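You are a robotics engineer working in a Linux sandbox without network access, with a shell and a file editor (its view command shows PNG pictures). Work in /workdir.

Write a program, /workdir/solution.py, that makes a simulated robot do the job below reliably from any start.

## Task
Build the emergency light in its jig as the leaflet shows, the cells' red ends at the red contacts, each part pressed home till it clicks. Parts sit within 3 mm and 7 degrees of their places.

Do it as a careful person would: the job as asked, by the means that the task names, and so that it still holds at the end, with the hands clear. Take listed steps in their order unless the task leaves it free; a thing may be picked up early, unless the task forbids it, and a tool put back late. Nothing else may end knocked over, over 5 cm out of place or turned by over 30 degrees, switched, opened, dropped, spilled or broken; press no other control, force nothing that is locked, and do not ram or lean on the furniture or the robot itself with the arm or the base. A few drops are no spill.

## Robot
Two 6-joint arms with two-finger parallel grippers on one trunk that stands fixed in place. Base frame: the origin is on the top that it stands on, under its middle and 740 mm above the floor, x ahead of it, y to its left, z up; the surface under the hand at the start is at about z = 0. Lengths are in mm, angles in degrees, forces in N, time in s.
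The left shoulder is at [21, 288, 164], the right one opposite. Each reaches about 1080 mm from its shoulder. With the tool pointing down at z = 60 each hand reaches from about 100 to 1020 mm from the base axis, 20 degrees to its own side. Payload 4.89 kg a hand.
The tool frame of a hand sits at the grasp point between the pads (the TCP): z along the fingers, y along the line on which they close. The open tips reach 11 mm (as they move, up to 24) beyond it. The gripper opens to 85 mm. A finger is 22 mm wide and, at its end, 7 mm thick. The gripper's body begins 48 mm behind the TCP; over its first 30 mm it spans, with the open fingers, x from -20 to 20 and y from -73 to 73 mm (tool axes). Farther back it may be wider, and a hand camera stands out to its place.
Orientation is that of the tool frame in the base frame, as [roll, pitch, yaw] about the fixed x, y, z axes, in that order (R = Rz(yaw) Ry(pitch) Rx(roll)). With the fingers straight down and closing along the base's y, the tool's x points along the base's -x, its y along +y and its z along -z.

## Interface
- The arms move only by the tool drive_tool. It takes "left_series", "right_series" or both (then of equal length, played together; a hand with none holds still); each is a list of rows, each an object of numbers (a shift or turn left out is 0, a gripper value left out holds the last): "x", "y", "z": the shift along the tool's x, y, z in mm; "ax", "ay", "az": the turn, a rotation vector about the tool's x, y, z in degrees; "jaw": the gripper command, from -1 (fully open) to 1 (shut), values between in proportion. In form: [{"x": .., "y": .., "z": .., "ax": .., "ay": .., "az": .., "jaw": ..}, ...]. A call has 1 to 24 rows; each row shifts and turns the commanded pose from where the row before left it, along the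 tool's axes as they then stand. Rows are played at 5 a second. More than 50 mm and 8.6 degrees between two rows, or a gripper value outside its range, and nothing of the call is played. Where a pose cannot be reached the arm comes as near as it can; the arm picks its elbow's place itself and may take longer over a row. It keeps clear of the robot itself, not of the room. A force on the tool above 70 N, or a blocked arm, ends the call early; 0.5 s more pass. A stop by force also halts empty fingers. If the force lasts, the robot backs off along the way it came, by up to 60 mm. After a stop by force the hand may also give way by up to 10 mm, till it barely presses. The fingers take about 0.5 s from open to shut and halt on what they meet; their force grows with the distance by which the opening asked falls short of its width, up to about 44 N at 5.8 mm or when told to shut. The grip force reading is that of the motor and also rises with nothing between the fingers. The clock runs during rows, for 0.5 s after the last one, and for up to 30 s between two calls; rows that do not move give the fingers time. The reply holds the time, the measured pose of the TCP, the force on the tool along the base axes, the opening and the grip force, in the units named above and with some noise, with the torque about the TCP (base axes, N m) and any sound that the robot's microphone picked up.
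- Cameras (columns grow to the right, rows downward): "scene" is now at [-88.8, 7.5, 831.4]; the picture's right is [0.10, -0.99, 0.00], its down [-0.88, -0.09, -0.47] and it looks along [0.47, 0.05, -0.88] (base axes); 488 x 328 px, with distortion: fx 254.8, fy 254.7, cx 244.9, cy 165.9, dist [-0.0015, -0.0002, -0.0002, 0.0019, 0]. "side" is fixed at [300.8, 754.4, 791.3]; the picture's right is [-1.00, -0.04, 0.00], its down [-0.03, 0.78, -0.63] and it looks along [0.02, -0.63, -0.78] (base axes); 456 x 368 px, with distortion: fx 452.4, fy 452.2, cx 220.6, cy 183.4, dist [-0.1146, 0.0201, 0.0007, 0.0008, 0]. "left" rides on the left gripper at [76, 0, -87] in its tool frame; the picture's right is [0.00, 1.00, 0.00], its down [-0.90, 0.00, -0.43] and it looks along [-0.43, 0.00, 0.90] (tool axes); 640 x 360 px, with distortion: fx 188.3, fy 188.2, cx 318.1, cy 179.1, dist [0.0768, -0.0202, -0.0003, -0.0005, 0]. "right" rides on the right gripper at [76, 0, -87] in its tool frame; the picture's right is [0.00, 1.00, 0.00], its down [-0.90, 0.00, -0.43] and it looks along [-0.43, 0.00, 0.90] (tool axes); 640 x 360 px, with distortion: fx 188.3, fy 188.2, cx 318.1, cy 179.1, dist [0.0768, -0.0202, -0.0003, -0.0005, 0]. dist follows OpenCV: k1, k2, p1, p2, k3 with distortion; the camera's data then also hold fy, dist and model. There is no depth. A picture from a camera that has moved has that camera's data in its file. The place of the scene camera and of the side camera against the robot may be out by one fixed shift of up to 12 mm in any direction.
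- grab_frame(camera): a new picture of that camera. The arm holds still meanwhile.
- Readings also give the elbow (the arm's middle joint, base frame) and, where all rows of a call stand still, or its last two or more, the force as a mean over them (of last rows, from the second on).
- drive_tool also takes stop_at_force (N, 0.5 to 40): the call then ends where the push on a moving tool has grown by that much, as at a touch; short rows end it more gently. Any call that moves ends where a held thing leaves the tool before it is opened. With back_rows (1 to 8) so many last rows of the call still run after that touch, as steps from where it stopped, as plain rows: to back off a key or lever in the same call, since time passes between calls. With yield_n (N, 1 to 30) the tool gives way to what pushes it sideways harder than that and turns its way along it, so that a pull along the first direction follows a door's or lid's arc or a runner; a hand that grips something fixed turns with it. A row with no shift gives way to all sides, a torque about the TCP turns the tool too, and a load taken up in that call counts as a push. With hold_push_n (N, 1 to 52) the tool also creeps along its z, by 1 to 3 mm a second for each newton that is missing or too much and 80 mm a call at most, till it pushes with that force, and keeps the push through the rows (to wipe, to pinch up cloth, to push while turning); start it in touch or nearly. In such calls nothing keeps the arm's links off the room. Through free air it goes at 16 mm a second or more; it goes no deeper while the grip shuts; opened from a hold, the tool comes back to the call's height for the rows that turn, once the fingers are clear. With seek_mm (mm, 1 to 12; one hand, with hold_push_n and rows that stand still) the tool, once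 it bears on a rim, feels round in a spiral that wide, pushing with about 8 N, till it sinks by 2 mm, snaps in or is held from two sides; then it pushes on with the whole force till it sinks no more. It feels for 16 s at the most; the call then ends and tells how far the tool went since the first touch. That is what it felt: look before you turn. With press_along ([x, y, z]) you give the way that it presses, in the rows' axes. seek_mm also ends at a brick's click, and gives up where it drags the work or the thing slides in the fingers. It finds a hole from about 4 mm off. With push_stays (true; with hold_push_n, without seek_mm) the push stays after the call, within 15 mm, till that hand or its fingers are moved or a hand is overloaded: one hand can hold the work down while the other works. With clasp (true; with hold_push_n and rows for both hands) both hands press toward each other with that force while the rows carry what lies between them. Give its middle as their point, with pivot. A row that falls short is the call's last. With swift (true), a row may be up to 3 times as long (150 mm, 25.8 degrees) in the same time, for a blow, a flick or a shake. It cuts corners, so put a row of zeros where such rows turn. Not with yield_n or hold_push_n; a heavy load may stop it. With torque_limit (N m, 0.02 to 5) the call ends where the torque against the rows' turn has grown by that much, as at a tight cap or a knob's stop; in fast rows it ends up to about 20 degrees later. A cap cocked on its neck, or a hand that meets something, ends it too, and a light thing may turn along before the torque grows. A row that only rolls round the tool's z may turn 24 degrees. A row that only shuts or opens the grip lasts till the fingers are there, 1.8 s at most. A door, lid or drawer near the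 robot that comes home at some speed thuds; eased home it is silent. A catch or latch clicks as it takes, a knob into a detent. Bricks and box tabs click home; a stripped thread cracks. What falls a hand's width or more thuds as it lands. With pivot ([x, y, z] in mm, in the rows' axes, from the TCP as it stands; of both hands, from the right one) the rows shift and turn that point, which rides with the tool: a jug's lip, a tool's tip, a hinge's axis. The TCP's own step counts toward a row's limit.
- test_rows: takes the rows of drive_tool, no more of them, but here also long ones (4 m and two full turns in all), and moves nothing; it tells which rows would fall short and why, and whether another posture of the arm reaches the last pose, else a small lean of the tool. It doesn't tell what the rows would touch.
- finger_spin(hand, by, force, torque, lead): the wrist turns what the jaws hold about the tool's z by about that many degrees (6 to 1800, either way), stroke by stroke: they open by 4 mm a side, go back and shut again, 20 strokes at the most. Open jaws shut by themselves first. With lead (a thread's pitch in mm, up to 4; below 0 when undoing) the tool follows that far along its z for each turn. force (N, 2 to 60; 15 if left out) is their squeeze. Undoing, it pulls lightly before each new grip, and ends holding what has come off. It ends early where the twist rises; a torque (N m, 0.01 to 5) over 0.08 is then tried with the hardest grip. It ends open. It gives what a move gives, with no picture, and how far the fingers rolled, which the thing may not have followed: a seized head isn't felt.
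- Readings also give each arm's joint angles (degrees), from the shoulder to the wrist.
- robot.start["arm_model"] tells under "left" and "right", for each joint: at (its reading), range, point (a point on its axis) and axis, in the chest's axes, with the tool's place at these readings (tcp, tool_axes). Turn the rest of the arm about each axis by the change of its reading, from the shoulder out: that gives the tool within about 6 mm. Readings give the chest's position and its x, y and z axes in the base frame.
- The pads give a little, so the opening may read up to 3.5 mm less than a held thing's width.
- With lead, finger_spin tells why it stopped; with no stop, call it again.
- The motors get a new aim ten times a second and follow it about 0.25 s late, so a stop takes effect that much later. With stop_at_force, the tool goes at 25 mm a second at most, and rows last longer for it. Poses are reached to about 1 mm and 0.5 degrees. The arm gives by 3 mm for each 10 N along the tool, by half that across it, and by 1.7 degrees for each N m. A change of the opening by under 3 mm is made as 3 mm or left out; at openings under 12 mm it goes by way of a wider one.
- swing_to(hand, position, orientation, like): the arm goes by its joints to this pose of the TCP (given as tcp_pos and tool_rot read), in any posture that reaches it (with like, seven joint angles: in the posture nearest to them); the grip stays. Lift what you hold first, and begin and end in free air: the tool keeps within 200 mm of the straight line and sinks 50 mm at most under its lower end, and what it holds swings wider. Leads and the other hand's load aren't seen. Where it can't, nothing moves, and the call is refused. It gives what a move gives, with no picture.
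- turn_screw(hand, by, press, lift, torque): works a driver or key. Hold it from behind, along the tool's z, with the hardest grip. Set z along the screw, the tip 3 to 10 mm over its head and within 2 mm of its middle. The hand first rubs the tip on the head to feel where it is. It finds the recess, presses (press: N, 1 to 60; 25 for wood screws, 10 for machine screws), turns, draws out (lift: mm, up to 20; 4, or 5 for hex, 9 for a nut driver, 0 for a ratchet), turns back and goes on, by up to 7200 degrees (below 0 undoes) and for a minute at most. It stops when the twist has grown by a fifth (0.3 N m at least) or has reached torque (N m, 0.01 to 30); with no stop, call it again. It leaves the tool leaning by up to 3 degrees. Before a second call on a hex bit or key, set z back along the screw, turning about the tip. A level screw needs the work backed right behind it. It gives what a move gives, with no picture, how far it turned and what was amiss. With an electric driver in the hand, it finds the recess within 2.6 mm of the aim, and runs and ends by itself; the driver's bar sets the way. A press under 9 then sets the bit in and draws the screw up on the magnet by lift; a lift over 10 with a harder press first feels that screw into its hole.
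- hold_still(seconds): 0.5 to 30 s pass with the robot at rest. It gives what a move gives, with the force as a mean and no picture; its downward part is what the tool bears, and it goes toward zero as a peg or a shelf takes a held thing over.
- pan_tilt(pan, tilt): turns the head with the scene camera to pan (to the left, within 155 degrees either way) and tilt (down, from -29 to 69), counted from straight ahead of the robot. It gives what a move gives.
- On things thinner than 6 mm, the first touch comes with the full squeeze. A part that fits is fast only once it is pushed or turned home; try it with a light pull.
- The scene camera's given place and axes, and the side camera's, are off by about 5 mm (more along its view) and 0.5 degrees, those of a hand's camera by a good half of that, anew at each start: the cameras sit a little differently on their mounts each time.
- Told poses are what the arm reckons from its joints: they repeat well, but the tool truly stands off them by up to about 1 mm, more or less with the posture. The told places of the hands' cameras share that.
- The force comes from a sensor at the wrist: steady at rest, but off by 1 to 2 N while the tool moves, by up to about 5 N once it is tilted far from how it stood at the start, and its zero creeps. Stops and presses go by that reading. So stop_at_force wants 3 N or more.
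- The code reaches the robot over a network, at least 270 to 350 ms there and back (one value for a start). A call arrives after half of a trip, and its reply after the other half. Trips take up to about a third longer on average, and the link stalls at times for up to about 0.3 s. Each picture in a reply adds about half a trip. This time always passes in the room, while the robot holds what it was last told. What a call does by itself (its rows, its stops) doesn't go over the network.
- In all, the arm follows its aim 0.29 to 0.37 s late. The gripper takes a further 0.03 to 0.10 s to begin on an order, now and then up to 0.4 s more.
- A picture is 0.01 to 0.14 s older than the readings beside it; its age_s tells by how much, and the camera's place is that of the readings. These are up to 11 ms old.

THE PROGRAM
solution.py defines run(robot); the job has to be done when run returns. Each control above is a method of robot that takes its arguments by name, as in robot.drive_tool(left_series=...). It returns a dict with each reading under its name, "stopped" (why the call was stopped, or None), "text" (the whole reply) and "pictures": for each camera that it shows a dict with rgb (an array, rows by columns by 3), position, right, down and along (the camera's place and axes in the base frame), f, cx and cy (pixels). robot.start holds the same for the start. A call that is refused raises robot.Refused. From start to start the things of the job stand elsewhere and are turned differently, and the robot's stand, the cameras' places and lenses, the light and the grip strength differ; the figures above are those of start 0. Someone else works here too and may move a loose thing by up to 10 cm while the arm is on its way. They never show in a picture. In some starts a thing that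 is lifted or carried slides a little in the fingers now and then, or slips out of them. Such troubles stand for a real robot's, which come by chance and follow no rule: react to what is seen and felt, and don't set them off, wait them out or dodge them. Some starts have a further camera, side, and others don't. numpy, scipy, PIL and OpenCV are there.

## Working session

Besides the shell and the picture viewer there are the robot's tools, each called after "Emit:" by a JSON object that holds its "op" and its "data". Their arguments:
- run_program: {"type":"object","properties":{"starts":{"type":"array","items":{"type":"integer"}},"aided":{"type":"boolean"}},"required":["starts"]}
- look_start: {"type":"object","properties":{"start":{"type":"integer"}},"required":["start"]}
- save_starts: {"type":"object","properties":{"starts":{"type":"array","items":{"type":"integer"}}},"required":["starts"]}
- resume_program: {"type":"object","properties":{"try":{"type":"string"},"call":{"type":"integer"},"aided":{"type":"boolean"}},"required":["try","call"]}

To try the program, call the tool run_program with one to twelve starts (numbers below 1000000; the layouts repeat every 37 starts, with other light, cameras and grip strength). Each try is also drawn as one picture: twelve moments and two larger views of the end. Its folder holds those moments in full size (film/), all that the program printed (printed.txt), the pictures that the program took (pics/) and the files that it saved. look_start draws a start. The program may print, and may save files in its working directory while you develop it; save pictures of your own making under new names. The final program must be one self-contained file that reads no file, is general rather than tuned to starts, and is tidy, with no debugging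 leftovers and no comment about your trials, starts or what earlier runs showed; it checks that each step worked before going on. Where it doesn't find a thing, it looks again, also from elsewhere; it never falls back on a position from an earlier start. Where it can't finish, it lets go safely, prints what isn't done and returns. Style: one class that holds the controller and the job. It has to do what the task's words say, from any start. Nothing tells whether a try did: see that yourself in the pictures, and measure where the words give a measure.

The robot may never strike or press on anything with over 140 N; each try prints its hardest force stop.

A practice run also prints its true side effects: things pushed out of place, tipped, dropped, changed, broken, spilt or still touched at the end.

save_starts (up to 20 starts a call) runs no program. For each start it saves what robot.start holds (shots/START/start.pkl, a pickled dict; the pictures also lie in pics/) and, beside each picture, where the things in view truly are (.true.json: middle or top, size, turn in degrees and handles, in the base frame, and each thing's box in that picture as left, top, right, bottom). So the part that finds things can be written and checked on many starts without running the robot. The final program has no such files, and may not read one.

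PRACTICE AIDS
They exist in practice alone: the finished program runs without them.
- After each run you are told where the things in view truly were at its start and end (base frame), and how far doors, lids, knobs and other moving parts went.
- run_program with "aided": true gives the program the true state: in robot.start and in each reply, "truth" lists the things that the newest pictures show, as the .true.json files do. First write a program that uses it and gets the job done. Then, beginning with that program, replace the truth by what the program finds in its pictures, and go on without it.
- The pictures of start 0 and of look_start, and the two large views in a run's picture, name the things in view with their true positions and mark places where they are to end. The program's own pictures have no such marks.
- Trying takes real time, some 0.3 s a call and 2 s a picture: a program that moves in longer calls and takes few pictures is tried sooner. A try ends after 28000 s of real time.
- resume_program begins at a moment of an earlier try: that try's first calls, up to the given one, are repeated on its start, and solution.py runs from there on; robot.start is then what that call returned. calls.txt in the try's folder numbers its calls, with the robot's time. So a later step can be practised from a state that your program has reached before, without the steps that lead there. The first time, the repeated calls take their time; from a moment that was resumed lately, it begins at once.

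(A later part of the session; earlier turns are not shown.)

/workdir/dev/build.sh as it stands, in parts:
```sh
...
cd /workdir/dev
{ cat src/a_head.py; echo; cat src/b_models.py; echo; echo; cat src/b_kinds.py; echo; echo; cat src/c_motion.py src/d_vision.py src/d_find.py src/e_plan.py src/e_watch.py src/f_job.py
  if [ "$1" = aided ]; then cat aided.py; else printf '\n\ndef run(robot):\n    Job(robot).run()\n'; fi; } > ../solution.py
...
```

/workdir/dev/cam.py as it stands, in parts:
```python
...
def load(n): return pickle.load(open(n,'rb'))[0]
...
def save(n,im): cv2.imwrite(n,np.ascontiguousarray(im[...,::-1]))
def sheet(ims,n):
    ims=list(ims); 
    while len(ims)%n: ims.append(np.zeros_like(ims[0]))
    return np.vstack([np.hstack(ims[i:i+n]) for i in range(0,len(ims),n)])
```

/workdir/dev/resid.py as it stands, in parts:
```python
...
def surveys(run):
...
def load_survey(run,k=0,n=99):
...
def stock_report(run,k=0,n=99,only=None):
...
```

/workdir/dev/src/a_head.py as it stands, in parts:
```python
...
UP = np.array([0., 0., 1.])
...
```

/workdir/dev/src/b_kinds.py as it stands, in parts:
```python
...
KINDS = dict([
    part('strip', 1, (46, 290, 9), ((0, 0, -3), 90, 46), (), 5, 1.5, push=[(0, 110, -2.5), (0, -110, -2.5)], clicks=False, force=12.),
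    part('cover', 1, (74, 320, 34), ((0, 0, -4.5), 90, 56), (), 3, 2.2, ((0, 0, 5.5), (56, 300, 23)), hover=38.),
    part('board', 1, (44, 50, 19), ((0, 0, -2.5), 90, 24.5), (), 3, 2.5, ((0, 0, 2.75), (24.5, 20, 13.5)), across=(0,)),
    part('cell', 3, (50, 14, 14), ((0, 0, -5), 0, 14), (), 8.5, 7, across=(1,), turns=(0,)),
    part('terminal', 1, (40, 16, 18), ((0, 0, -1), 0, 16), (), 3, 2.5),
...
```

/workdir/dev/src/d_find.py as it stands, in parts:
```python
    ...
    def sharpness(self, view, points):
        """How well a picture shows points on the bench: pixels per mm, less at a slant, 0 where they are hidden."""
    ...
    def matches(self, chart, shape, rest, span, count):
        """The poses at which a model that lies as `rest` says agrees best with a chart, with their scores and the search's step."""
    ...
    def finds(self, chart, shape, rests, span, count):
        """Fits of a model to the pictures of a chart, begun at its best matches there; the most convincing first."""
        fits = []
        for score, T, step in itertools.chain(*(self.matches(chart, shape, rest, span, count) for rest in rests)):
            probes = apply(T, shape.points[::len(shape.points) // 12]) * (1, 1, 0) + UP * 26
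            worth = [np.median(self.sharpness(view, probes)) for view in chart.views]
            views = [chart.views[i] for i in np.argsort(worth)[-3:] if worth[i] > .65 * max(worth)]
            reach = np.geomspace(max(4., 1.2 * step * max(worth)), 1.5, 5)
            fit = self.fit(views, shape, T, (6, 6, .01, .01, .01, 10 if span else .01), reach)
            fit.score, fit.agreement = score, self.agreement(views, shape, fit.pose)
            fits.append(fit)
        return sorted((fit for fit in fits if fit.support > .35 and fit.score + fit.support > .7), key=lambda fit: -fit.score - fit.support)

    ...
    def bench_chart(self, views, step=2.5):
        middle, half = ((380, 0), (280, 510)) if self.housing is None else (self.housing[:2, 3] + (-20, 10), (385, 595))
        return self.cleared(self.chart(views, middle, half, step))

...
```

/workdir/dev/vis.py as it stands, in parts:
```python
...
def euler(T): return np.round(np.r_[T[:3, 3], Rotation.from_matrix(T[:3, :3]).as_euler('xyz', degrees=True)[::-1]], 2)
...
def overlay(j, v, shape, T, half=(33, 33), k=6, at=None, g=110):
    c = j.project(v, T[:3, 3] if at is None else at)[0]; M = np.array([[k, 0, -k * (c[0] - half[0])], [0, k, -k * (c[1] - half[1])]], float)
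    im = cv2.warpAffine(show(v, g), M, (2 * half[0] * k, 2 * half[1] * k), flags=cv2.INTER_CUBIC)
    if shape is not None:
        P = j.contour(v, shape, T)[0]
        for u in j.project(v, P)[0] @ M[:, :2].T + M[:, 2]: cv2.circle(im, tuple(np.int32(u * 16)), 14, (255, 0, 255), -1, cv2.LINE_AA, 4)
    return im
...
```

```bash
cd /workdir/dev; cat aided.py resid.py vis.py ds.py cam.py lg.sh stats.py; ls; ls ../runs; nproc; free -g
```

```text
import pickle, time, traceback
def from_truth(t):
    n = t['name']; c = t['centre']; yaw = t['yaw']
    for key, name in [('grommet', 'grommet'), ('board', 'board'), ('red fuse', 'fuse'), ('terminal', 'terminal'), ('green cell', 'cell'), ('strip', 'strip'), ('cap', 'cap'), ('dome', 'dome'), ('cover', 'cover'), ('rest', 'rest'), ('stand', 'stand'), ('housing', 'housing'), ('leaflet', 'leaflet')]:
        if key in n: break
    else: return None, None
    if name in ('housing', 'leaflet'): return name, pose(c[0], c[1], 0, yaw + 90)
    if name == 'grommet' and t['tilt'] > 45: return name, pose(c[0], c[1], c[2], yaw + 90) @ pose(roll=90)
    if name == 'fuse' and t['tilt'] > 45: return name, pose(c[0], c[1], c[2], yaw + 270) @ pose(roll=90)
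    z = c[2] if abs(c[2] - KINDS[name].size[2] / 2) > 1 else KINDS[name].size[2] / 2
    return name, pose(c[0], c[1], z, yaw + 90)


class Aided(Job):
    last = prev = ''; n = 0; truth = []; tag = ''; about = None
    def note(s, *a):
        with open('log.txt', 'a') as f: print(f"{s.reading['clock']:6.1f}", *a, file=f)
    def drive(s, hand, rows, **o):
        ok = super().drive(hand, rows, **o); r = s.reading
        extra = [l for l in r['text'].split('\n') if not l.startswith(('left_', 'right_', 'chest', 'head', 'clock', 'left joints', 'right joints', 'hardest'))]
        s.note('   ', hand[0], len(rows), r[hand + '_tcp_pos'], r[hand + '_tool_rot'], 'F', r[hand + '_force'], 'w', r[hand + '_gripper_width'], *[e[:200] for e in extra])
        return ok
    def look(s, hand):
        grab = s.robot.grab_frame; got = []
        robot = s.robot; s.robot = Record(grab_frame=lambda **k: (got.append(grab(**k)), got[0])[1])
        try: v = super().look(hand)
        finally: s.robot = robot
        r = got[0]; s.n += 1; s.truth = r.get('truth', [])
        names = [f.name for f in traceback.extract_stack()][::-1]
        tag = next(n for n in names[1:] if n not in ('aim', '<listcomp>', '<genexpr>', 'close_views', 'look'))
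        pic = dict(r['pictures'][hand]); pic['png'] = cv2.imencode('.png', pic.pop('rgb'))[1]; thing = s.about
        load = s.load and dict(hand=s.load.hand, held=s.load.held, name=s.load.thing.name)
        pickle.dump(dict(pic=pic, truth=s.truth, hand=hand, tag=tag, tcp={k: s.tcp(k) for k in HANDS}, width={k: s.width(k) for k in HANDS}, base=s.base, load=load, mount=dict(s.mount), cast=dict(s.cast), leaflet=s.leaflet,
                         thing=thing and (thing.name, thing.pose), things=[(t.name, t.pose, t.seated) for t in s.things], housing=s.housing), open(f'v{s.n:03d}_{tag}_{thing.name if thing else ""}.pkl', 'wb'))
        s.note('look', s.n, tag); return v
    def error(s, name, T):
        c = [(from_truth(t)[1], t) for t in s.truth if from_truth(t)[0] == name]
        if not c: return 'unknown'
        P, t = min(c, key=lambda c: norm(c[0][:3, 3] - T[:3, 3]))
        a = np.degrees(np.arctan2(T[1, 0], T[0, 0]) - np.arctan2(P[1, 0], P[0, 0]))
        if name in ('grommet', 'fuse') and t['tilt'] > 45: a = np.degrees(np.arctan2(T[1, 2], T[0, 2]) - np.arctan2(P[1, 2], P[0, 2]))
        m = 360 if name in ('cell', 'grommet', 'fuse') and t['tilt'] > 45 or name == 'cell' else 180
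        a = 0 if name in ('cap', 'dome') else (a + m / 2) % m - m / 2
        c = np.array(t['centre']) * (1, 1, name not in ('housing', 'leaflet'))
        return f"{np.round(T[:3, 3] - c, 1)} {a:.1f} tilt {t['tilt']}"
    def fit(s, *a, **k):
        f = super().fit(*a, **k); s.prev = s.last; s.last = f'sup {f.support:.2f} len {f.expected:.0f}'; return f
    def take_stock(s, views):
        sure = super().take_stock(views); s.note('STOCK', len(views), sure, [(t.name, np.round(t.pose[:3, 3]).astype(int).tolist()) for t in s.things if not t.seated]); return sure
    def overview(s):
        v = super().overview(); s.note('OVERVIEW', s.error('housing', s.housing), s.error('leaflet', s.leaflet)); return v
    def inspect(s, thing):
        s.about = thing; super().inspect(thing); s.note('INSPECT', thing.name, s.error(thing.name, thing.pose), s.last)
    def locate(s, thing, hand):
        try: super().locate(thing, hand)
        finally: s.note('LOCATE', thing.name, s.error(thing.name, thing.pose), s.last)
    def sight_load(s, seat=None):
        L = s.load; before = L.held; s.inhand = None; super().sight_load(seat); T = s.tcp(L.hand)
        s.note('LOAD', L.thing.name, 'before', s.error(L.thing.name, T @ before), 'after', s.error(L.thing.name, T @ L.held), s.inhand or s.prev + ' ' + s.last)
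    def sight_housing(s, *a):
        s.inhand = s.prev + ' ' + s.last; super().sight_housing(*a); s.note('HOUSING', s.error('housing', s.housing), s.last)
    def confirm(s, thing, seat, hand):
        ok = super().confirm(thing, seat, hand); s.note('DONE', thing.name, ok, s.clicked, s.error(thing.name, s.housing @ seat), s.last); return ok
    def take(s, thing, plan):
        ok = super().take(thing, plan); s.note('TAKE', thing.name, plan.key, plan.final, round(plan.cost), ok); return ok
    def lower(s, *a):
        g = super().lower(*a); s.note('GAP', round(g, 1)); return g
    def seek(s, hand):
        super().seek(hand); s.note('SEEK')
    def install(s, thing, seat):
        super().install(thing, seat); s.note('HOME', thing.name, s.clicked)
    def recover(s):
        s.note('STEP'); return super().recover()
    class Setback(Job.Setback):
        def __init__(s, text):
            super().__init__(text)
            with open('log.txt', 'a') as f: print('       SETBACK', text, file=f)


def run(robot):
    job = Aided(robot); job.run(); job.note('cpu', time.process_time())
exec(open('vis.py').read())
import collections
def truthpose(d,name,near):
    c=[from_truth(t)[1] for t in d['truth'] if from_truth(t)[0]==name]
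    return min(c,key=lambda P:norm(P[:3,3]-near[:3,3])) if c else None
def resid(j,v,shape,T,acc,reach=3):
    P,N,C,L=j.contour(v,shape,T)
    if not len(P): return
    off,st,gain=j.edges(v,P,N,C,reach); loc=apply(inv(T),P); n=N@T[:3,:3]
    for p,nn,c,o,s,g in zip(loc,n,C,off,st,gain):
        a=np.argmax(abs(nn))
        if abs(nn[a])>.85: acc[(int(c),'xyz'[a]+'-+'[int(nn[a]>0)],int(round(p[a]/3)*3))].append((o/norm(g),s,p[a]))
def report(acc):
    for k in sorted(acc):
        a=np.array(acc[k]); g=a[a[:,1]>.3]
        if len(a)>12: print('  ',k,len(a),'at %.1f'%a[:,2].mean(),'off %.2f sd %.2f'%(np.median(g[:,0]),g[:,0].std()) if len(g) else '', 'str %.2f'%a[:,1].mean())
def replay(d,j=None):
    j=j or new_job(); j.mount=dict(d['mount']); j.cast=dict(d['cast']); j.housing=d['housing']; j.leaflet=d['leaflet']
    return j,mkview(j,d)
np.set_printoptions(precision=2,suppress=True,linewidth=160)
def truemount(run,hand,names=('grommet','board','fuse','terminal','cell','cap','dome','stand','rest','strip')):
    j=new_job(); A=[];b=[]
    for f in sorted(glob.glob(f'/workdir/runs/{run}/v*.pkl')):
        if not any(k in f for k in('inspect','locate','look_round')): continue
        d=rec(f)
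        if d['hand']!=hand: continue
        j,v=replay(d,j); last=d['mount'][hand]
        for t in d['truth']:
            n,T=from_truth(t)
            if n not in names or T[2,3]>14 or (abs(T[0,3]-d['housing'][0,3])<40 and abs(T[1,3]-d['housing'][1,3])<170): continue
            if j.sharpness(v,T[None,:3,3]+UP*12)[0]<.45: continue
            if n=='cell': T[2,3]=13 if T[2,3]>10 else 7
            F=j.fit([v],KINDS[n].shape,T,(2,2,.01,.01,.01,3),(3,2,1.5,1.5))
            if F.support<.6: continue
            e=F.pose[:3,3]-T[:3,3]; q=v.pose[:3,:3].T@(T[:3,3]-v.pose[:3,3]); ray=(T[:3,3]+UP*4-v.pose[:3,3]); Pm=np.eye(3)-np.outer(ray/ray[2],UP)
            fq=v.pose[:3,:3].T@(T[:3,3]-v.tool[:3,3]-v.tool[:3,2]*5)
            J=np.c_[v.pose[:3,:3], v.pose[:3,:3]@np.array([np.cross(a,fq) for a in np.eye(3)]).T*np.pi/180, np.eye(3)]
            A.append((Pm@J)[:2]); b.append(e[:2])
    A=np.vstack(A); b=np.concatenate(b); pri=np.diag(.5/np.array([2,2,2,.5,.5,.5,1,1,1]))
    x=np.linalg.lstsq(np.vstack([A,pri]),np.r_[b,np.zeros(9)],rcond=None)[0]
    print(run,hand[0],len(b)//2,'shift',x[:3],'rot',x[3:6],'arm',x[6:],'rms %.2f -> %.2f'%(b.std(),(b-A@x).std()),'mount',last[:3,3])
def surveys(run):
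    out=[]; cur=[]
    for f in sorted(glob.glob(f'/workdir/runs/{run}/v*.pkl')):
        if any(k in f for k in ('overview','survey','look_round')):
            if 'overview' in f and cur and 'overview' not in cur[-1]: out.append(cur); cur=[]
            cur.append(f)
        elif cur: out.append(cur); cur=[]
    if cur: out.append(cur)
    return [c for c in out if len(c)>3]
def load_survey(run,k=0,n=99):
    ds=[rec(f) for f in surveys(run)[k][:n]]; j=new_job(); views=[]
    for d in ds:
        d['mount']=ds[-1]['mount']; d['cast']=ds[-1]['cast']; j,v=replay(d,j); views.append(v)
    truth={}
    for d in ds:
        for t in d['truth']: truth[t['name']+str(t['centre'])]=from_truth(t)
    j.things=[Record(name=a,pose=b,seated=True) for a,b,c in ds[-1]['things'] if c]
    return j,views,list(truth.values())
def stock_report(run,k=0,n=99,only=None):
    j,views,truth=load_survey(run,k,n); ch=j.bench_chart(views); out=[]
    for name,k in KINDS.items():
        want=k.count-sum(t.name==name for t in j.things)
        if not want: continue
        old=j.finds; got=[]
        j.finds=lambda *a:(got.extend(old(*a)),list(got))[1]
        fits=j.pick_out(ch,name,want); j.finds=old
        c=[P for n,P in truth if n==name]
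        dist=lambda f:min([norm(P[:2,3]-f.pose[:2,3]) for P in c]+[999])
        false=sorted([f for f in got if dist(f)>25 and c],key=lambda f:-f.score-f.support)
        t=lambda f:'%d/%d'%(f.score*100,f.support*100)
        bad=len(fits)<want or any(dist(f)>8 and c or f.score+f.support<.95 for f in fits) or false and false[0].score+false[0].support>min([f.score+f.support for f in fits]+[9])-.15
        if bad or not only: out.append(name[:5]+' '+','.join(t(f)+('!%d@%d,%d'%(dist(f),*f.pose[:2,3]) if dist(f)>6 and c else '') for f in fits)+(' MISSING' if len(fits)<want else '')+(f' (x{t(false[0])})' if false else ''))
    print(run[4:],len(views),' '.join(out)); return j,ch
import pickle, glob, sys, time
exec(''.join(open(f'/workdir/dev/src/{n}.py').read() + '\n' for n in ['a_head', 'b_models', 'b_kinds', 'c_motion', 'd_vision', 'd_find', 'e_plan', 'e_watch', 'f_job']))
import cam
from ds import rec, recs
exec(open('/workdir/dev/aided.py').read().split('class Aided')[0])
def set_state(j, d):
    j.reading = {}
    for h in HANDS:
        T = d['tcp'][h]; j.reading[h + '_tcp_pos'] = T[:3, 3]; j.reading[h + '_tool_rot'] = list(Rotation.from_matrix(T[:3, :3]).as_euler('xyz', degrees=True)); j.reading[h + '_gripper_width'] = d['width'][h]
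    j.base = d['base']
def new_job(): return Job(Record(start=pickle.load(open('/workdir/shots/0/start.pkl', 'rb'))))
def mkview(j, d): set_state(j, d); return j.view(d['hand'], d['pic'])
def job_for(run):
    j = new_job()
    for d in recs(run + '/v00[12]*'): j.calibrate(mkview(j, d))
    j.housing = recs(run + '/v003*')[0]['housing']; return j
def euler(T): return np.round(np.r_[T[:3, 3], Rotation.from_matrix(T[:3, :3]).as_euler('xyz', degrees=True)[::-1]], 2)
def show(v, g=110): return np.clip(v.rgb * g, 0, 255).astype(np.uint8)
def overlay(j, v, shape, T, half=(33, 33), k=6, at=None, g=110):
    c = j.project(v, T[:3, 3] if at is None else at)[0]; M = np.array([[k, 0, -k * (c[0] - half[0])], [0, k, -k * (c[1] - half[1])]], float)
    im = cv2.warpAffine(show(v, g), M, (2 * half[0] * k, 2 * half[1] * k), flags=cv2.INTER_CUBIC)
    if shape is not None:
        P = j.contour(v, shape, T)[0]
        for u in j.project(v, P)[0] @ M[:, :2].T + M[:, 2]: cv2.circle(im, tuple(np.int32(u * 16)), 14, (255, 0, 255), -1, cv2.LINE_AA, 4)
    return im
def ortho(j, v, T, half, res=.15, z=0, g=110):
    a, b = np.arange(half[0], -half[0], -res), np.arange(half[1], -half[1], -res); U, V = np.meshgrid(a, b, indexing='ij')
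    m = j.project(v, apply(T, np.dstack([U, V, 0 * U + z])))[0].astype(np.float32); im = cv2.remap(show(v, g), m[..., 0], m[..., 1], cv2.INTER_CUBIC)
    for x in range(-160, 161, 5):
        r = int(round((half[0] - x) / res)); c = int(round((half[1] - x) / res)); L = 10 if x % 10 == 0 else 5
        if 0 <= r < len(a): im[r, :L] = im[r, -L:] = (255, 255, 0) if x else (255, 0, 0)
        if 0 <= c < len(b): im[:L, c] = im[-L:, c] = (255, 255, 0) if x else (255, 0, 0)
    return im
import pickle, glob, cv2, numpy as np
def rec(f):
    d = pickle.load(open(f, 'rb')); p = d['pic']; p['rgb'] = cv2.imdecode(p.pop('png'), 1); d['file'] = f; return d
def recs(pat): return [rec(f) for f in sorted(glob.glob('/workdir/runs/' + pat + '.pkl'))]
import numpy as np, cv2, pickle
def K(p): return np.array([[p['f'],0,p['cx']],[0,p.get('fy',p['f']),p['cy']],[0,0,1.]])
def axes(p):
    A=np.array([p['right'],p['down'],p['along']],float); u,_,v=np.linalg.svd(A); return u@v
def proj(p,P):
    P=np.asarray(P,float); q=(P-p['position'])@axes(p).T; x=q[...,0]/q[...,2]; y=q[...,1]/q[...,2]
    k1,k2,p1,p2,k3=p['dist']; r=x*x+y*y; g=1+k1*r+k2*r*r+k3*r**3
    return np.stack([p['cx']+p['f']*(x*g+2*p1*x*y+p2*(r+2*x*x)), p['cy']+p['fy']*(y*g+p1*(r+2*y*y)+2*p2*x*y)],-1)
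def ray(p,uv):
    uv=np.asarray(uv,float).reshape(-1,1,2)
    n=cv2.undistortPointsIter(uv,K(p),np.array(p['dist']),None,None,(3,50,1e-8)).reshape(-1,2)
    d=np.c_[n,np.ones(len(n))]@axes(p); return d/np.linalg.norm(d,axis=1)[:,None]
def on_z(p,uv,z):
    d=ray(p,uv); return p['position']+d*((z-p['position'][2])/d[:,2])[:,None]
def ortho(p,c,z,half,res=0.2,yaw=0):
    # rows: +x up ; columns: -y to the right (as the robot sees it)
    a=np.arange(-half[0],half[0],res)+res/2; b=np.arange(-half[1],half[1],res)+res/2
    U,V=np.meshgrid(-a,-b,indexing='ij'); cs,sn=np.cos(np.radians(yaw)),np.sin(np.radians(yaw))
    P=np.stack([c[0]+cs*U-sn*V,c[1]+sn*U+cs*V,np.full_like(U,z)],-1); m=proj(p,P).astype(np.float32)
    return cv2.remap(p['rgb'],m[...,0],m[...,1],cv2.INTER_CUBIC)
def load(n): return pickle.load(open(n,'rb'))[0]
def zoom(p,P,half=40,k=6,g=1.5):
    u,v=proj(p,P); M=np.array([[k,0,-k*(u-half)],[0,k,-k*(v-half)]],float)
    return np.clip(cv2.warpAffine(p['rgb'],M,(2*half*k,2*half*k),flags=cv2.INTER_CUBIC)*float(g),0,255).astype(np.uint8)
def save(n,im): cv2.imwrite(n,np.ascontiguousarray(im[...,::-1]))
def sheet(ims,n):
    ims=list(ims); 
    while len(ims)%n: ims.append(np.zeros_like(ims[0]))
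    return np.vstack([np.hstack(ims[i:i+n]) for i in range(0,len(ims),n)])
#!/bin/bash
# lg.sh run pattern before after
grep -E "$2" -B${3:-0} -A${4:-0} -m${5:-1} /workdir/runs/$1/log.txt | sed -e 's/stopped in row \([0-9]*\) ([a-z]* hand): the force on the tool changed.*/TOUCH/' -e 's/stopped in row.*it sank and bears.*/SANK/' -e 's/the [a-z]* tool went since the first touch:/went/' | cut -c1-${W:-170}
import re,glob,sys,collections,numpy as np
np.set_printoptions(precision=1,suppress=True,linewidth=170)
S=collections.defaultdict(list); G=collections.defaultdict(list)
num=lambda t:[float(x) for x in t.split()]
for f in sorted(glob.glob(f'/workdir/runs/{sys.argv[1]}*/log.txt')):
    run=f.split('/')[-2]; cur=None
    for l in open(f):
        w=l.split()
        if len(w)<3 and 'SEEK' not in l: continue
        m=re.findall(r'\[([-\d. ]+)\] (-?[\d.]+)',l)
        if w[1] in('INSPECT','LOCATE') and m: S[w[1],w[2]].append(num(m[0][0])+[float(m[0][1])])
        if w[1]=='HOUSING' and m: S['HOUSING',''].append(num(m[0][0])+[float(m[0][1])]); cur=[]
        if w[1]=='LOAD' and len(m)==2:
            b,a=num(m[0][0]),num(m[1][0]); S['LOADb',w[2]].append(b+[0]); S['LOADa',w[2]].append(a+[0])
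            if max(map(abs,b))>2.5 or max(map(abs,a))>2.5: print(run,l[:150].strip())
            if cur==[]: cur=['']; G[w[2]].append(cur)
            else: cur=None
        if w[1]=='GAP' and cur: cur[0]+=('' if cur[0]=='' else '>')+w[2]
        if w[1]=='SEEK' and cur: cur[0]+='s'
        if w[1]=='STEP': cur=None
if len(sys.argv)>2:
  for k in sorted(S):
    a=np.array(S[k]); print(*k,len(a),'mean',a.mean(0),'sd',a.std(0),'max',abs(a).max(0))
for k in G: print(k,' '.join(c[0] for c in G[k]))
aid1.py
aid2.py
aided.py
base.py
build.sh
calib0.py
cam.py
ds.py
kin.py
lay.py
lg.sh
m0.py
o1.txt
o2.txt
offline.py
resid.py
src
stats.py
stub.py
t0.py
t1.py
t2.py
tri.py
truth.py
vis.py
002_start1
004_start0
005_start0
006_start0
007_start0
008_start0
009_start0
010_start0
011_start0
012_start0
013_start0
014_start0
015_start0
016_start1
016_start2
016_start3
016_start4
017_start0
017_start25
017_start32
017_start6
018_start0
018_start25
018_start6
019_start0
019_start1
019_start2
019_start3
020_start0
021_start0
022_start0
023_start0
024_start1
024_start2
024_start3
024_start4
024_start5
024_start6
024_start7
024_start8
2
               total        used        free      shared  buff/cache   available
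Mem:               3           0           3           0           0           3
Swap:              0           0           0
```

```bash
cd /workdir; ls runs/024_start1 | head -80; cat runs/024_start*/printed.txt | cut -c1-150; python3 -c "
import json
for t in json.load(open('shots/0/pics/000_scene.true.json')) if False else []: pass
"; ls shots/0 shots/0/pics; cat shots/0/pics/*scene*.true.json | head -c 3000
```

```text
calls.txt
film
film.png
log.txt
pics
printed.txt
solution.py
v001_overview_.pkl
v002_overview_.pkl
v003_survey_.pkl
v004_survey_.pkl
v005_look_round_.pkl
v006_look_round_.pkl
v007_look_round_.pkl
v008_look_round_.pkl
v009_look_round_.pkl
v010_look_round_.pkl
v011_look_round_.pkl
v012_look_round_.pkl
v013_look_round_.pkl
v014_look_round_.pkl
v015_look_round_.pkl
v016_inspect_grommet.pkl
v017_inspect_grommet.pkl
v018_locate_grommet.pkl
v019_overview_grommet.pkl
v020_overview_grommet.pkl
v021_survey_grommet.pkl
v022_survey_grommet.pkl
v023_look_round_grommet.pkl
v024_look_round_grommet.pkl
v025_look_round_grommet.pkl
v026_look_round_grommet.pkl
v027_inspect_grommet.pkl
v028_inspect_grommet.pkl
v029_locate_grommet.pkl
v030_sight_load_grommet.pkl
v031_inspect_grommet.pkl
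v032_inspect_grommet.pkl
v033_locate_grommet.pkl
v034_sight_load_grommet.pkl
v035_check_leaflet_grommet.pkl
v036_inspect_grommet.pkl
v037_inspect_grommet.pkl
v038_locate_grommet.pkl
v039_sight_load_grommet.pkl
v040_check_leaflet_grommet.pkl
v041_inspect_board.pkl
v042_locate_board.pkl
v043_sight_load_board.pkl
v044_check_leaflet_board.pkl
v045_inspect_fuse.pkl
v046_locate_fuse.pkl
v047_sight_load_fuse.pkl
v048_inspect_fuse.pkl
v049_locate_fuse.pkl
v050_sight_load_fuse.pkl
v051_check_leaflet_fuse.pkl
v052_inspect_terminal.pkl
v053_locate_terminal.pkl
v054_sight_load_terminal.pkl
v055_check_leaflet_terminal.pkl
v056_inspect_cell.pkl
v057_locate_cell.pkl
v058_sight_load_cell.pkl
v059_check_leaflet_cell.pkl
v060_inspect_cell.pkl
v061_locate_cell.pkl
v062_sight_load_cell.pkl
v063_check_leaflet_cell.pkl
v064_inspect_cell.pkl
v065_locate_cell.pkl
v066_sight_load_cell.pkl
v067_check_leaflet_cell.pkl
v068_inspect_strip.pkl
v069_inspect_strip.pkl
v070_locate_strip.pkl
v071_sight_load_strip.pkl
v072_confirm_strip.pkl
v073_check_leaflet_strip.pkl
Trying again: the left hand was stopped on its way.
Trying again: the cover does not enter its seat.
Trying again: there is no place to put the cover down.
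Trying again: there is no place to put the cover down.
Trying again: there is no place to put the cover down.
Trying again: there is no place to put the cover down.
Trying again: there is no place to put the cover down.
Trying again: there is no place to put the cover down.
Stopped: the cover could not be fitted. Not fitted: cover.
While clearing the hands: there is no place to put the cover down.
Trying again: the fingers met something beside the grommet.
Trying again: no grommet is to be seen.
Trying again: the fingers met something beside the grommet.
Trying again: the cover is not where it was.
Trying again: the cover is not where it was.
Trying again: the cover is not where it was.
Trying again: the cover is not where it was.
Trying again: the cover is not where it was.
Trying again: the cover is not where it was.
Trying again: the cover is not where it was.
Stopped: the cover could not be fitted. Not fitted: cover.
Trying again: the right hand was stopped on its way.
Trying again: no grommet is to be seen.
Trying again: no grommet is to be seen.
Trying again: no grommet is to be seen.
Trying again: no grommet is to be seen.
Trying again: no grommet is to be seen.
Trying again: no grommet is to be seen.
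Stopped: the grommet could not be fitted. Not fitted: grommet, board, fuse, terminal, cell, cell, cell, strip, cap, dome, dome, cover.
Trying again: the grommet does not enter its seat.
Trying again: there is no place to put the grommet down.
Trying again: there is no place to put the grommet down.
Trying again: there is no place to put the grommet down.
Trying again: there is no place to put the grommet down.
Trying again: there is no place to put the grommet down.
Trying again: there is no place to put the grommet down.
Stopped: the grommet could not be fitted. Not fitted: grommet, grommet, board, fuse, terminal, cell, cell, cell, strip, cap, dome, dome, cover.
While clearing the hands: there is no place to put the grommet down.
Trying again: the dome has moved.
Trying again: the cover is not where it was.
Trying again: the cover is not where it was.
Trying again: the cover is not where it was.
Trying again: the cover is not where it was.
Trying again: the cover is not where it was.
Trying again: the cover is not where it was.
Trying again: the cover is not where it was.
Stopped: the cover could not be fitted. Not fitted: cover.
Trying again: no grommet is to be seen.
Trying again: no grommet is to be seen.
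Trying again: no cell is to be seen.
Trying again: no hand can take the cell.
Trying again: no cell is to be seen.
Trying again: no cell is to be seen.
Trying again: no cell is to be seen.
Trying again: no cell is to be seen.
Trying again: no cell is to be seen.
Stopped: the cell could not be fitted. Not fitted: cell, strip, cap, dome, dome, cover.
Trying again: the grommet has moved.
Trying again: no terminal is to be seen.
Trying again: no terminal is to be seen.
Trying again: no terminal is to be seen.
Trying again: no terminal is to be seen.
Trying again: no terminal is to be seen.
Trying again: no terminal is to be seen.
Trying again: no terminal is to be seen.
Stopped: the terminal could not be fitted. Not fitted: terminal, cell, cell, cell, strip, cap, dome, dome, cover.
Trying again: the strip is not where it was.
Trying again: the strip is not where it was.
Trying again: the strip is not where it was.
Trying again: the strip is not where it was.
Trying again: the strip is not where it was.
Trying again: the strip is not where it was.
Trying again: the strip is not where it was.
Stopped: the strip could not be fitted. Not fitted: strip, cap, dome, dome, cover.
shots/0:
pics
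start.pkl

shots/0/pics:
000_left.json
000_left.png
000_left.true.json
000_right.json
000_right.png
000_right.true.json
000_scene.json
000_scene.png
000_scene.true.json
000_side.json
000_side.png
000_side.true.json
{"time_s": 0.0, "things": [{"name": "white led strip", "centre": [248.0, 4.0, 5.0], "size": [290.0, 46.0, 9.0], "yaw": -93.0, "tilt": 0, "foot_top_z": [0.0, 9.0], "box": [215, 177, 300, 203]}, {"name": "green cell", "centre": [472.0, -248.0, 13.0], "size": [14.0, 50.0, 14.0], "yaw": -100.0, "tilt": 8, "foot_top_z": [5.0, 21.0], "box": [326, 136, 331, 148]}, {"name": "green cell", "centre": [464.0, -289.0, 13.0], "size": [14.0, 50.0, 14.0], "yaw": -100.0, "tilt": 7, "foot_top_z": [5.0, 21.0], "box": [337, 138, 343, 150]}, {"name": "green cell", "centre": [319.0, -304.0, 7.0], "size": [14.0, 50.0, 14.0], "yaw": 51.0, "tilt": 0, "foot_top_z": [0.0, 14.0], "box": [341, 174, 353, 186]}, {"name": "charger board", "centre": [547.0, 290.0, 9.0], "size": [50.0, 44.0, 19.0], "yaw": -92.0, "tilt": 0, "foot_top_z": [0.0, 19.0], "box": [187, 111, 201, 121]}, {"name": "red fuse", "centre": [389.0, 218.0, 6.0], "size": [12.0, 26.0, 22.0], "yaw": -172.0, "tilt": 90, "foot_top_z": [0.0, 12.0], "box": [200, 146, 207, 152]}, {"name": "terminal block", "centre": [368.0, 287.0, 9.0], "size": [16.0, 40.0, 18.0], "yaw": -162.0, "tilt": 0, "foot_top_z": [0.0, 18.0], "box": [179, 149, 190, 156]}, {"name": "cable grommet", "centre": [311.0, 424.0, 6.0], "size": [12.0, 20.0, 19.0], "yaw": -163.0, "tilt": 90, "foot_top_z": [0.0, 12.0], "box": [141, 159, 148, 166]}, {"name": "cable grommet", "centre": [162.0, 176.0, 6.0], "size": [12.0, 20.0, 19.0], "yaw": -149.0, "tilt": 90, "foot_top_z": [0.0, 12.0], "box": [200, 204, 207, 213]}, {"name": "opal dome", "centre": [383.0, -272.0, 7.0], "size":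 [30.0, 30.0, 14.0], "yaw": -133.0, "tilt": 0, "foot_top_z": [0.0, 14.0], "box": [331, 159, 340, 168]}, {"name": "opal dome", "centre": [244.0, -364.0, 7.0], "size": [30.0, 30.0, 14.0], "yaw": -70.0, "tilt": 0, "foot_top_z": [0.0, 14.0], "box": [361, 197, 372, 205]}, {"name": "pilot cap", "centre": [176.0, -90.0, 7.0], "size": [13.0, 13.0, 13.0], "yaw": 53.0, "tilt": 0, "foot_top_z": [0.0, 13.0]}, {"name": "clear cover", "centre": [489.0, 53.0, 17.0], "size": [320.0, 74.0, 34.0], "yaw": -90.0, "tilt": 0, "foot_top_z": [0.0, 35.0], "box": [208, 118, 292, 143]}, {"name": "emergency light leaflet", "centre": [641.0, 8.0, 133.0], "size": [420.0, 193.0, 265.0], "yaw": -90.0, "tilt": 0, "foot_top_z": [0.0, 265.0], "box": [210, 35, 334, 127]}, {"name": "cell rest", "centre": [464.0, -289.0, 6.0], "size": [124.0, 40.0, 12.0], "yaw": -100.0, "tilt": 0, "foot_top_z": [0.0, 12.0], "box": [322, 137, 357, 154]}, {"name": "emergency light housing", "centre": [350.0, 20.0, 21.0], "size": [320.0, 74.0, 41.0], "yaw": -90.0, "tilt": 0, "foot_top_z": [0.0, 41.0], "box": [210, 149, 301, 177]}]}
```

View /workdir/start0/pics/000_left.png

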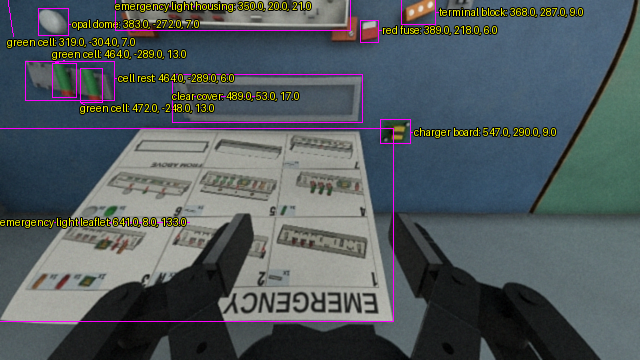

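```bash
cd /workdir/dev; cp -r src /tmp/src_024; python3 - <<'E'
import re
p='src/d_find.py'; s=open(p).read()
s=s.replace("reach = np.geomspace(max(4., 1.2 * step * max(worth)), 1.5, 5)","reach = np.geomspace(max(4., (1.2 * step + 6) * max(worth)), 1.5, 6)")
open(p,'w').write(s)
E
cat > /tmp/x.py <<'E'
exec(open('resid.py').read())
import sys,os
runs=os.environ['RUNS'].split()
for r in runs:
    for k in range(min(2,len(surveys(r)))):
        t=time.time(); stock_report(r,k,only=1); sys.stdout.flush()
E
export OMP_NUM_THREADS=1
(RUNS="019_start0 019_start1 024_start1 024_start2 024_start3 024_start4" python3 - < /tmp/x.py > /tmp/o1.txt 2>&1 &
RUNS="019_start2 019_start3 024_start5 024_start6 024_start7 024_start8" python3 - < /tmp/x.py > /tmp/o2.txt 2>&1; wait); cat /tmp/o1.txt /tmp/o2.txt
```

```text
start0 12 
start0 6 
start1 6 
start1 6 
start1 15 
start1 8 
start2 15 
start2 15 
start3 8 
start3 15 gromm  MISSING
start4 15 gromm 53/96,48/38!291@522,-141 (x48/38)
start2 6 
start2 13 board  MISSING
start3 14 
start3 6 
start5 8 
start5 8 
start6 13 cell 70/87,73/74 MISSING rest 59/41!25@286,-307 (x59/41) gromm 44/81 MISSING
start6 14 cell 71/87,72/75 MISSING rest 59/39!27@287,-305 (x59/39) gromm  MISSING
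start7 15 
start7 15 
start8 8 
start8 8 
```

```bash
cd /workdir/dev; cat > /tmp/x.py <<'E'
exec(open('resid.py').read())
ims=[]
for run,k,names in (('024_start6',0,('cell','grommet','rest')),('024_start4',0,('grommet',)),('024_start3',1,('grommet',))):
    j,views,truth=load_survey(run,k); ch=j.bench_chart(views)
    for n,P in truth:
        if n in names:
            w=[j.sharpness(v,P[None,:3,3]*(1,1,0)+UP*26)[0] for v in views]; o=np.argsort(w)[::-1][:2]
            print(run,n,euler(P),np.round(np.sort(w)[::-1][:3],2))
            if n!='rest':
              for i in o: ims.append(overlay(j,views[i],KINDS[n].shape,P,(25,25),4))
    for n in names:
        kind=KINDS[n]; span=180 if len(kind.turns)*len(kind.rests)==2 else 360
        print(n,[(round(s,2),euler(T)[[0,1,3]].round().tolist()) for s,T,_ in j.matches(ch,kind.shape,kind.rests[0],span,8)])
cam.save('/workdir/pics/a.png',cam.sheet(ims,6))
E
export OMP_NUM_THREADS=1; python3 - < /tmp/x.py
```

```text
024_start6 cell [ 455. -290.    7.   -2.    0.    0.] [0.81 0.61 0.39]
024_start6 cell [ 419. -217.    7.  156.    0.    0.] [0.97 0.75 0.38]
024_start6 cell [ 266. -371.   13.  -18.    0.    0.] [0.69 0.52 0.44]
024_start6 grommet [ 67. 322.   6.   3.   0.  90.] [0.59 0.   0.  ]
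024_start6 grommet [ 368.  289.    6. -160.    0.   90.] [0.79 0.78 0.45]
024_start6 rest [ 278. -331.    6.  -18.    0.    0.] [0.63 0.53 0.44]
cell [(0.73, [455.0, -290.0, 0.0]), (0.71, [422.0, -217.0, 155.0]), (0.56, [262.0, -367.0, -16.0]), (0.51, [447.0, -287.0, 180.0]), (0.48, [430.0, -222.0, -25.0]), (0.35, [252.0, -362.0, 155.0]), (0.25, [287.0, 355.0, -90.0]), (0.25, [270.0, 338.0, 0.0])]
grommet [(0.44, [367.0, 285.0, -165.0]), (0.44, [367.0, 285.0, -75.0]), (0.43, [365.0, 285.0, 15.0]), (0.43, [367.0, 285.0, 105.0]), (0.39, [-95.0, -327.0, -90.0]), (0.38, [-95.0, -330.0, 90.0]), (0.38, [-93.0, -327.0, 180.0]), (0.37, [-98.0, -330.0, -30.0])]
rest [(0.59, [287.0, -307.0, 161.0]), (0.45, [432.0, 93.0, 0.0]), (0.44, [432.0, -102.0, 0.0]), (0.4, [432.0, 48.0, 0.0]), (0.38, [272.0, -352.0, 161.0]), (0.36, [432.0, -57.0, 0.0]), (0.36, [432.0, 3.0, 0.0]), (0.32, [422.0, 43.0, 129.0])]
024_start4 grommet [251. 374.   6.  -7.   0.  90.] [0.86 0.53 0.46]
024_start4 grommet [476. 146.   6. -15.   0.  90.] [0.33 0.27 0.  ]
grommet [(0.55, [247.0, 372.0, -90.0]), (0.54, [250.0, 372.0, 90.0]), (0.54, [247.0, 372.0, 0.0]), (0.53, [250.0, 372.0, 180.0]), (0.49, [525.0, -148.0, 180.0]), (0.49, [522.0, -148.0, -15.0]), (0.48, [522.0, -148.0, 45.0]), (0.48, [522.0, -148.0, -120.0])]
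024_start3 grommet [351. 129.  15.  -1.   0.   0.] [1.28 0.44 0.37]
024_start3 grommet [284. -49.  10. -80.  -0.  90.] [1.01 0.85 0.4 ]
grommet [(0.37, [558.0, -222.0, 180.0]), (0.36, [556.0, -222.0, -15.0]), (0.34, [558.0, -222.0, 45.0]), (0.34, [556.0, -222.0, -105.0]), (0.34, [401.0, 415.0, 75.0]), (0.33, [401.0, 418.0, -90.0]), (0.33, [561.0, -222.0, 120.0]), (0.33, [286.0, -42.0, 180.0])]
```

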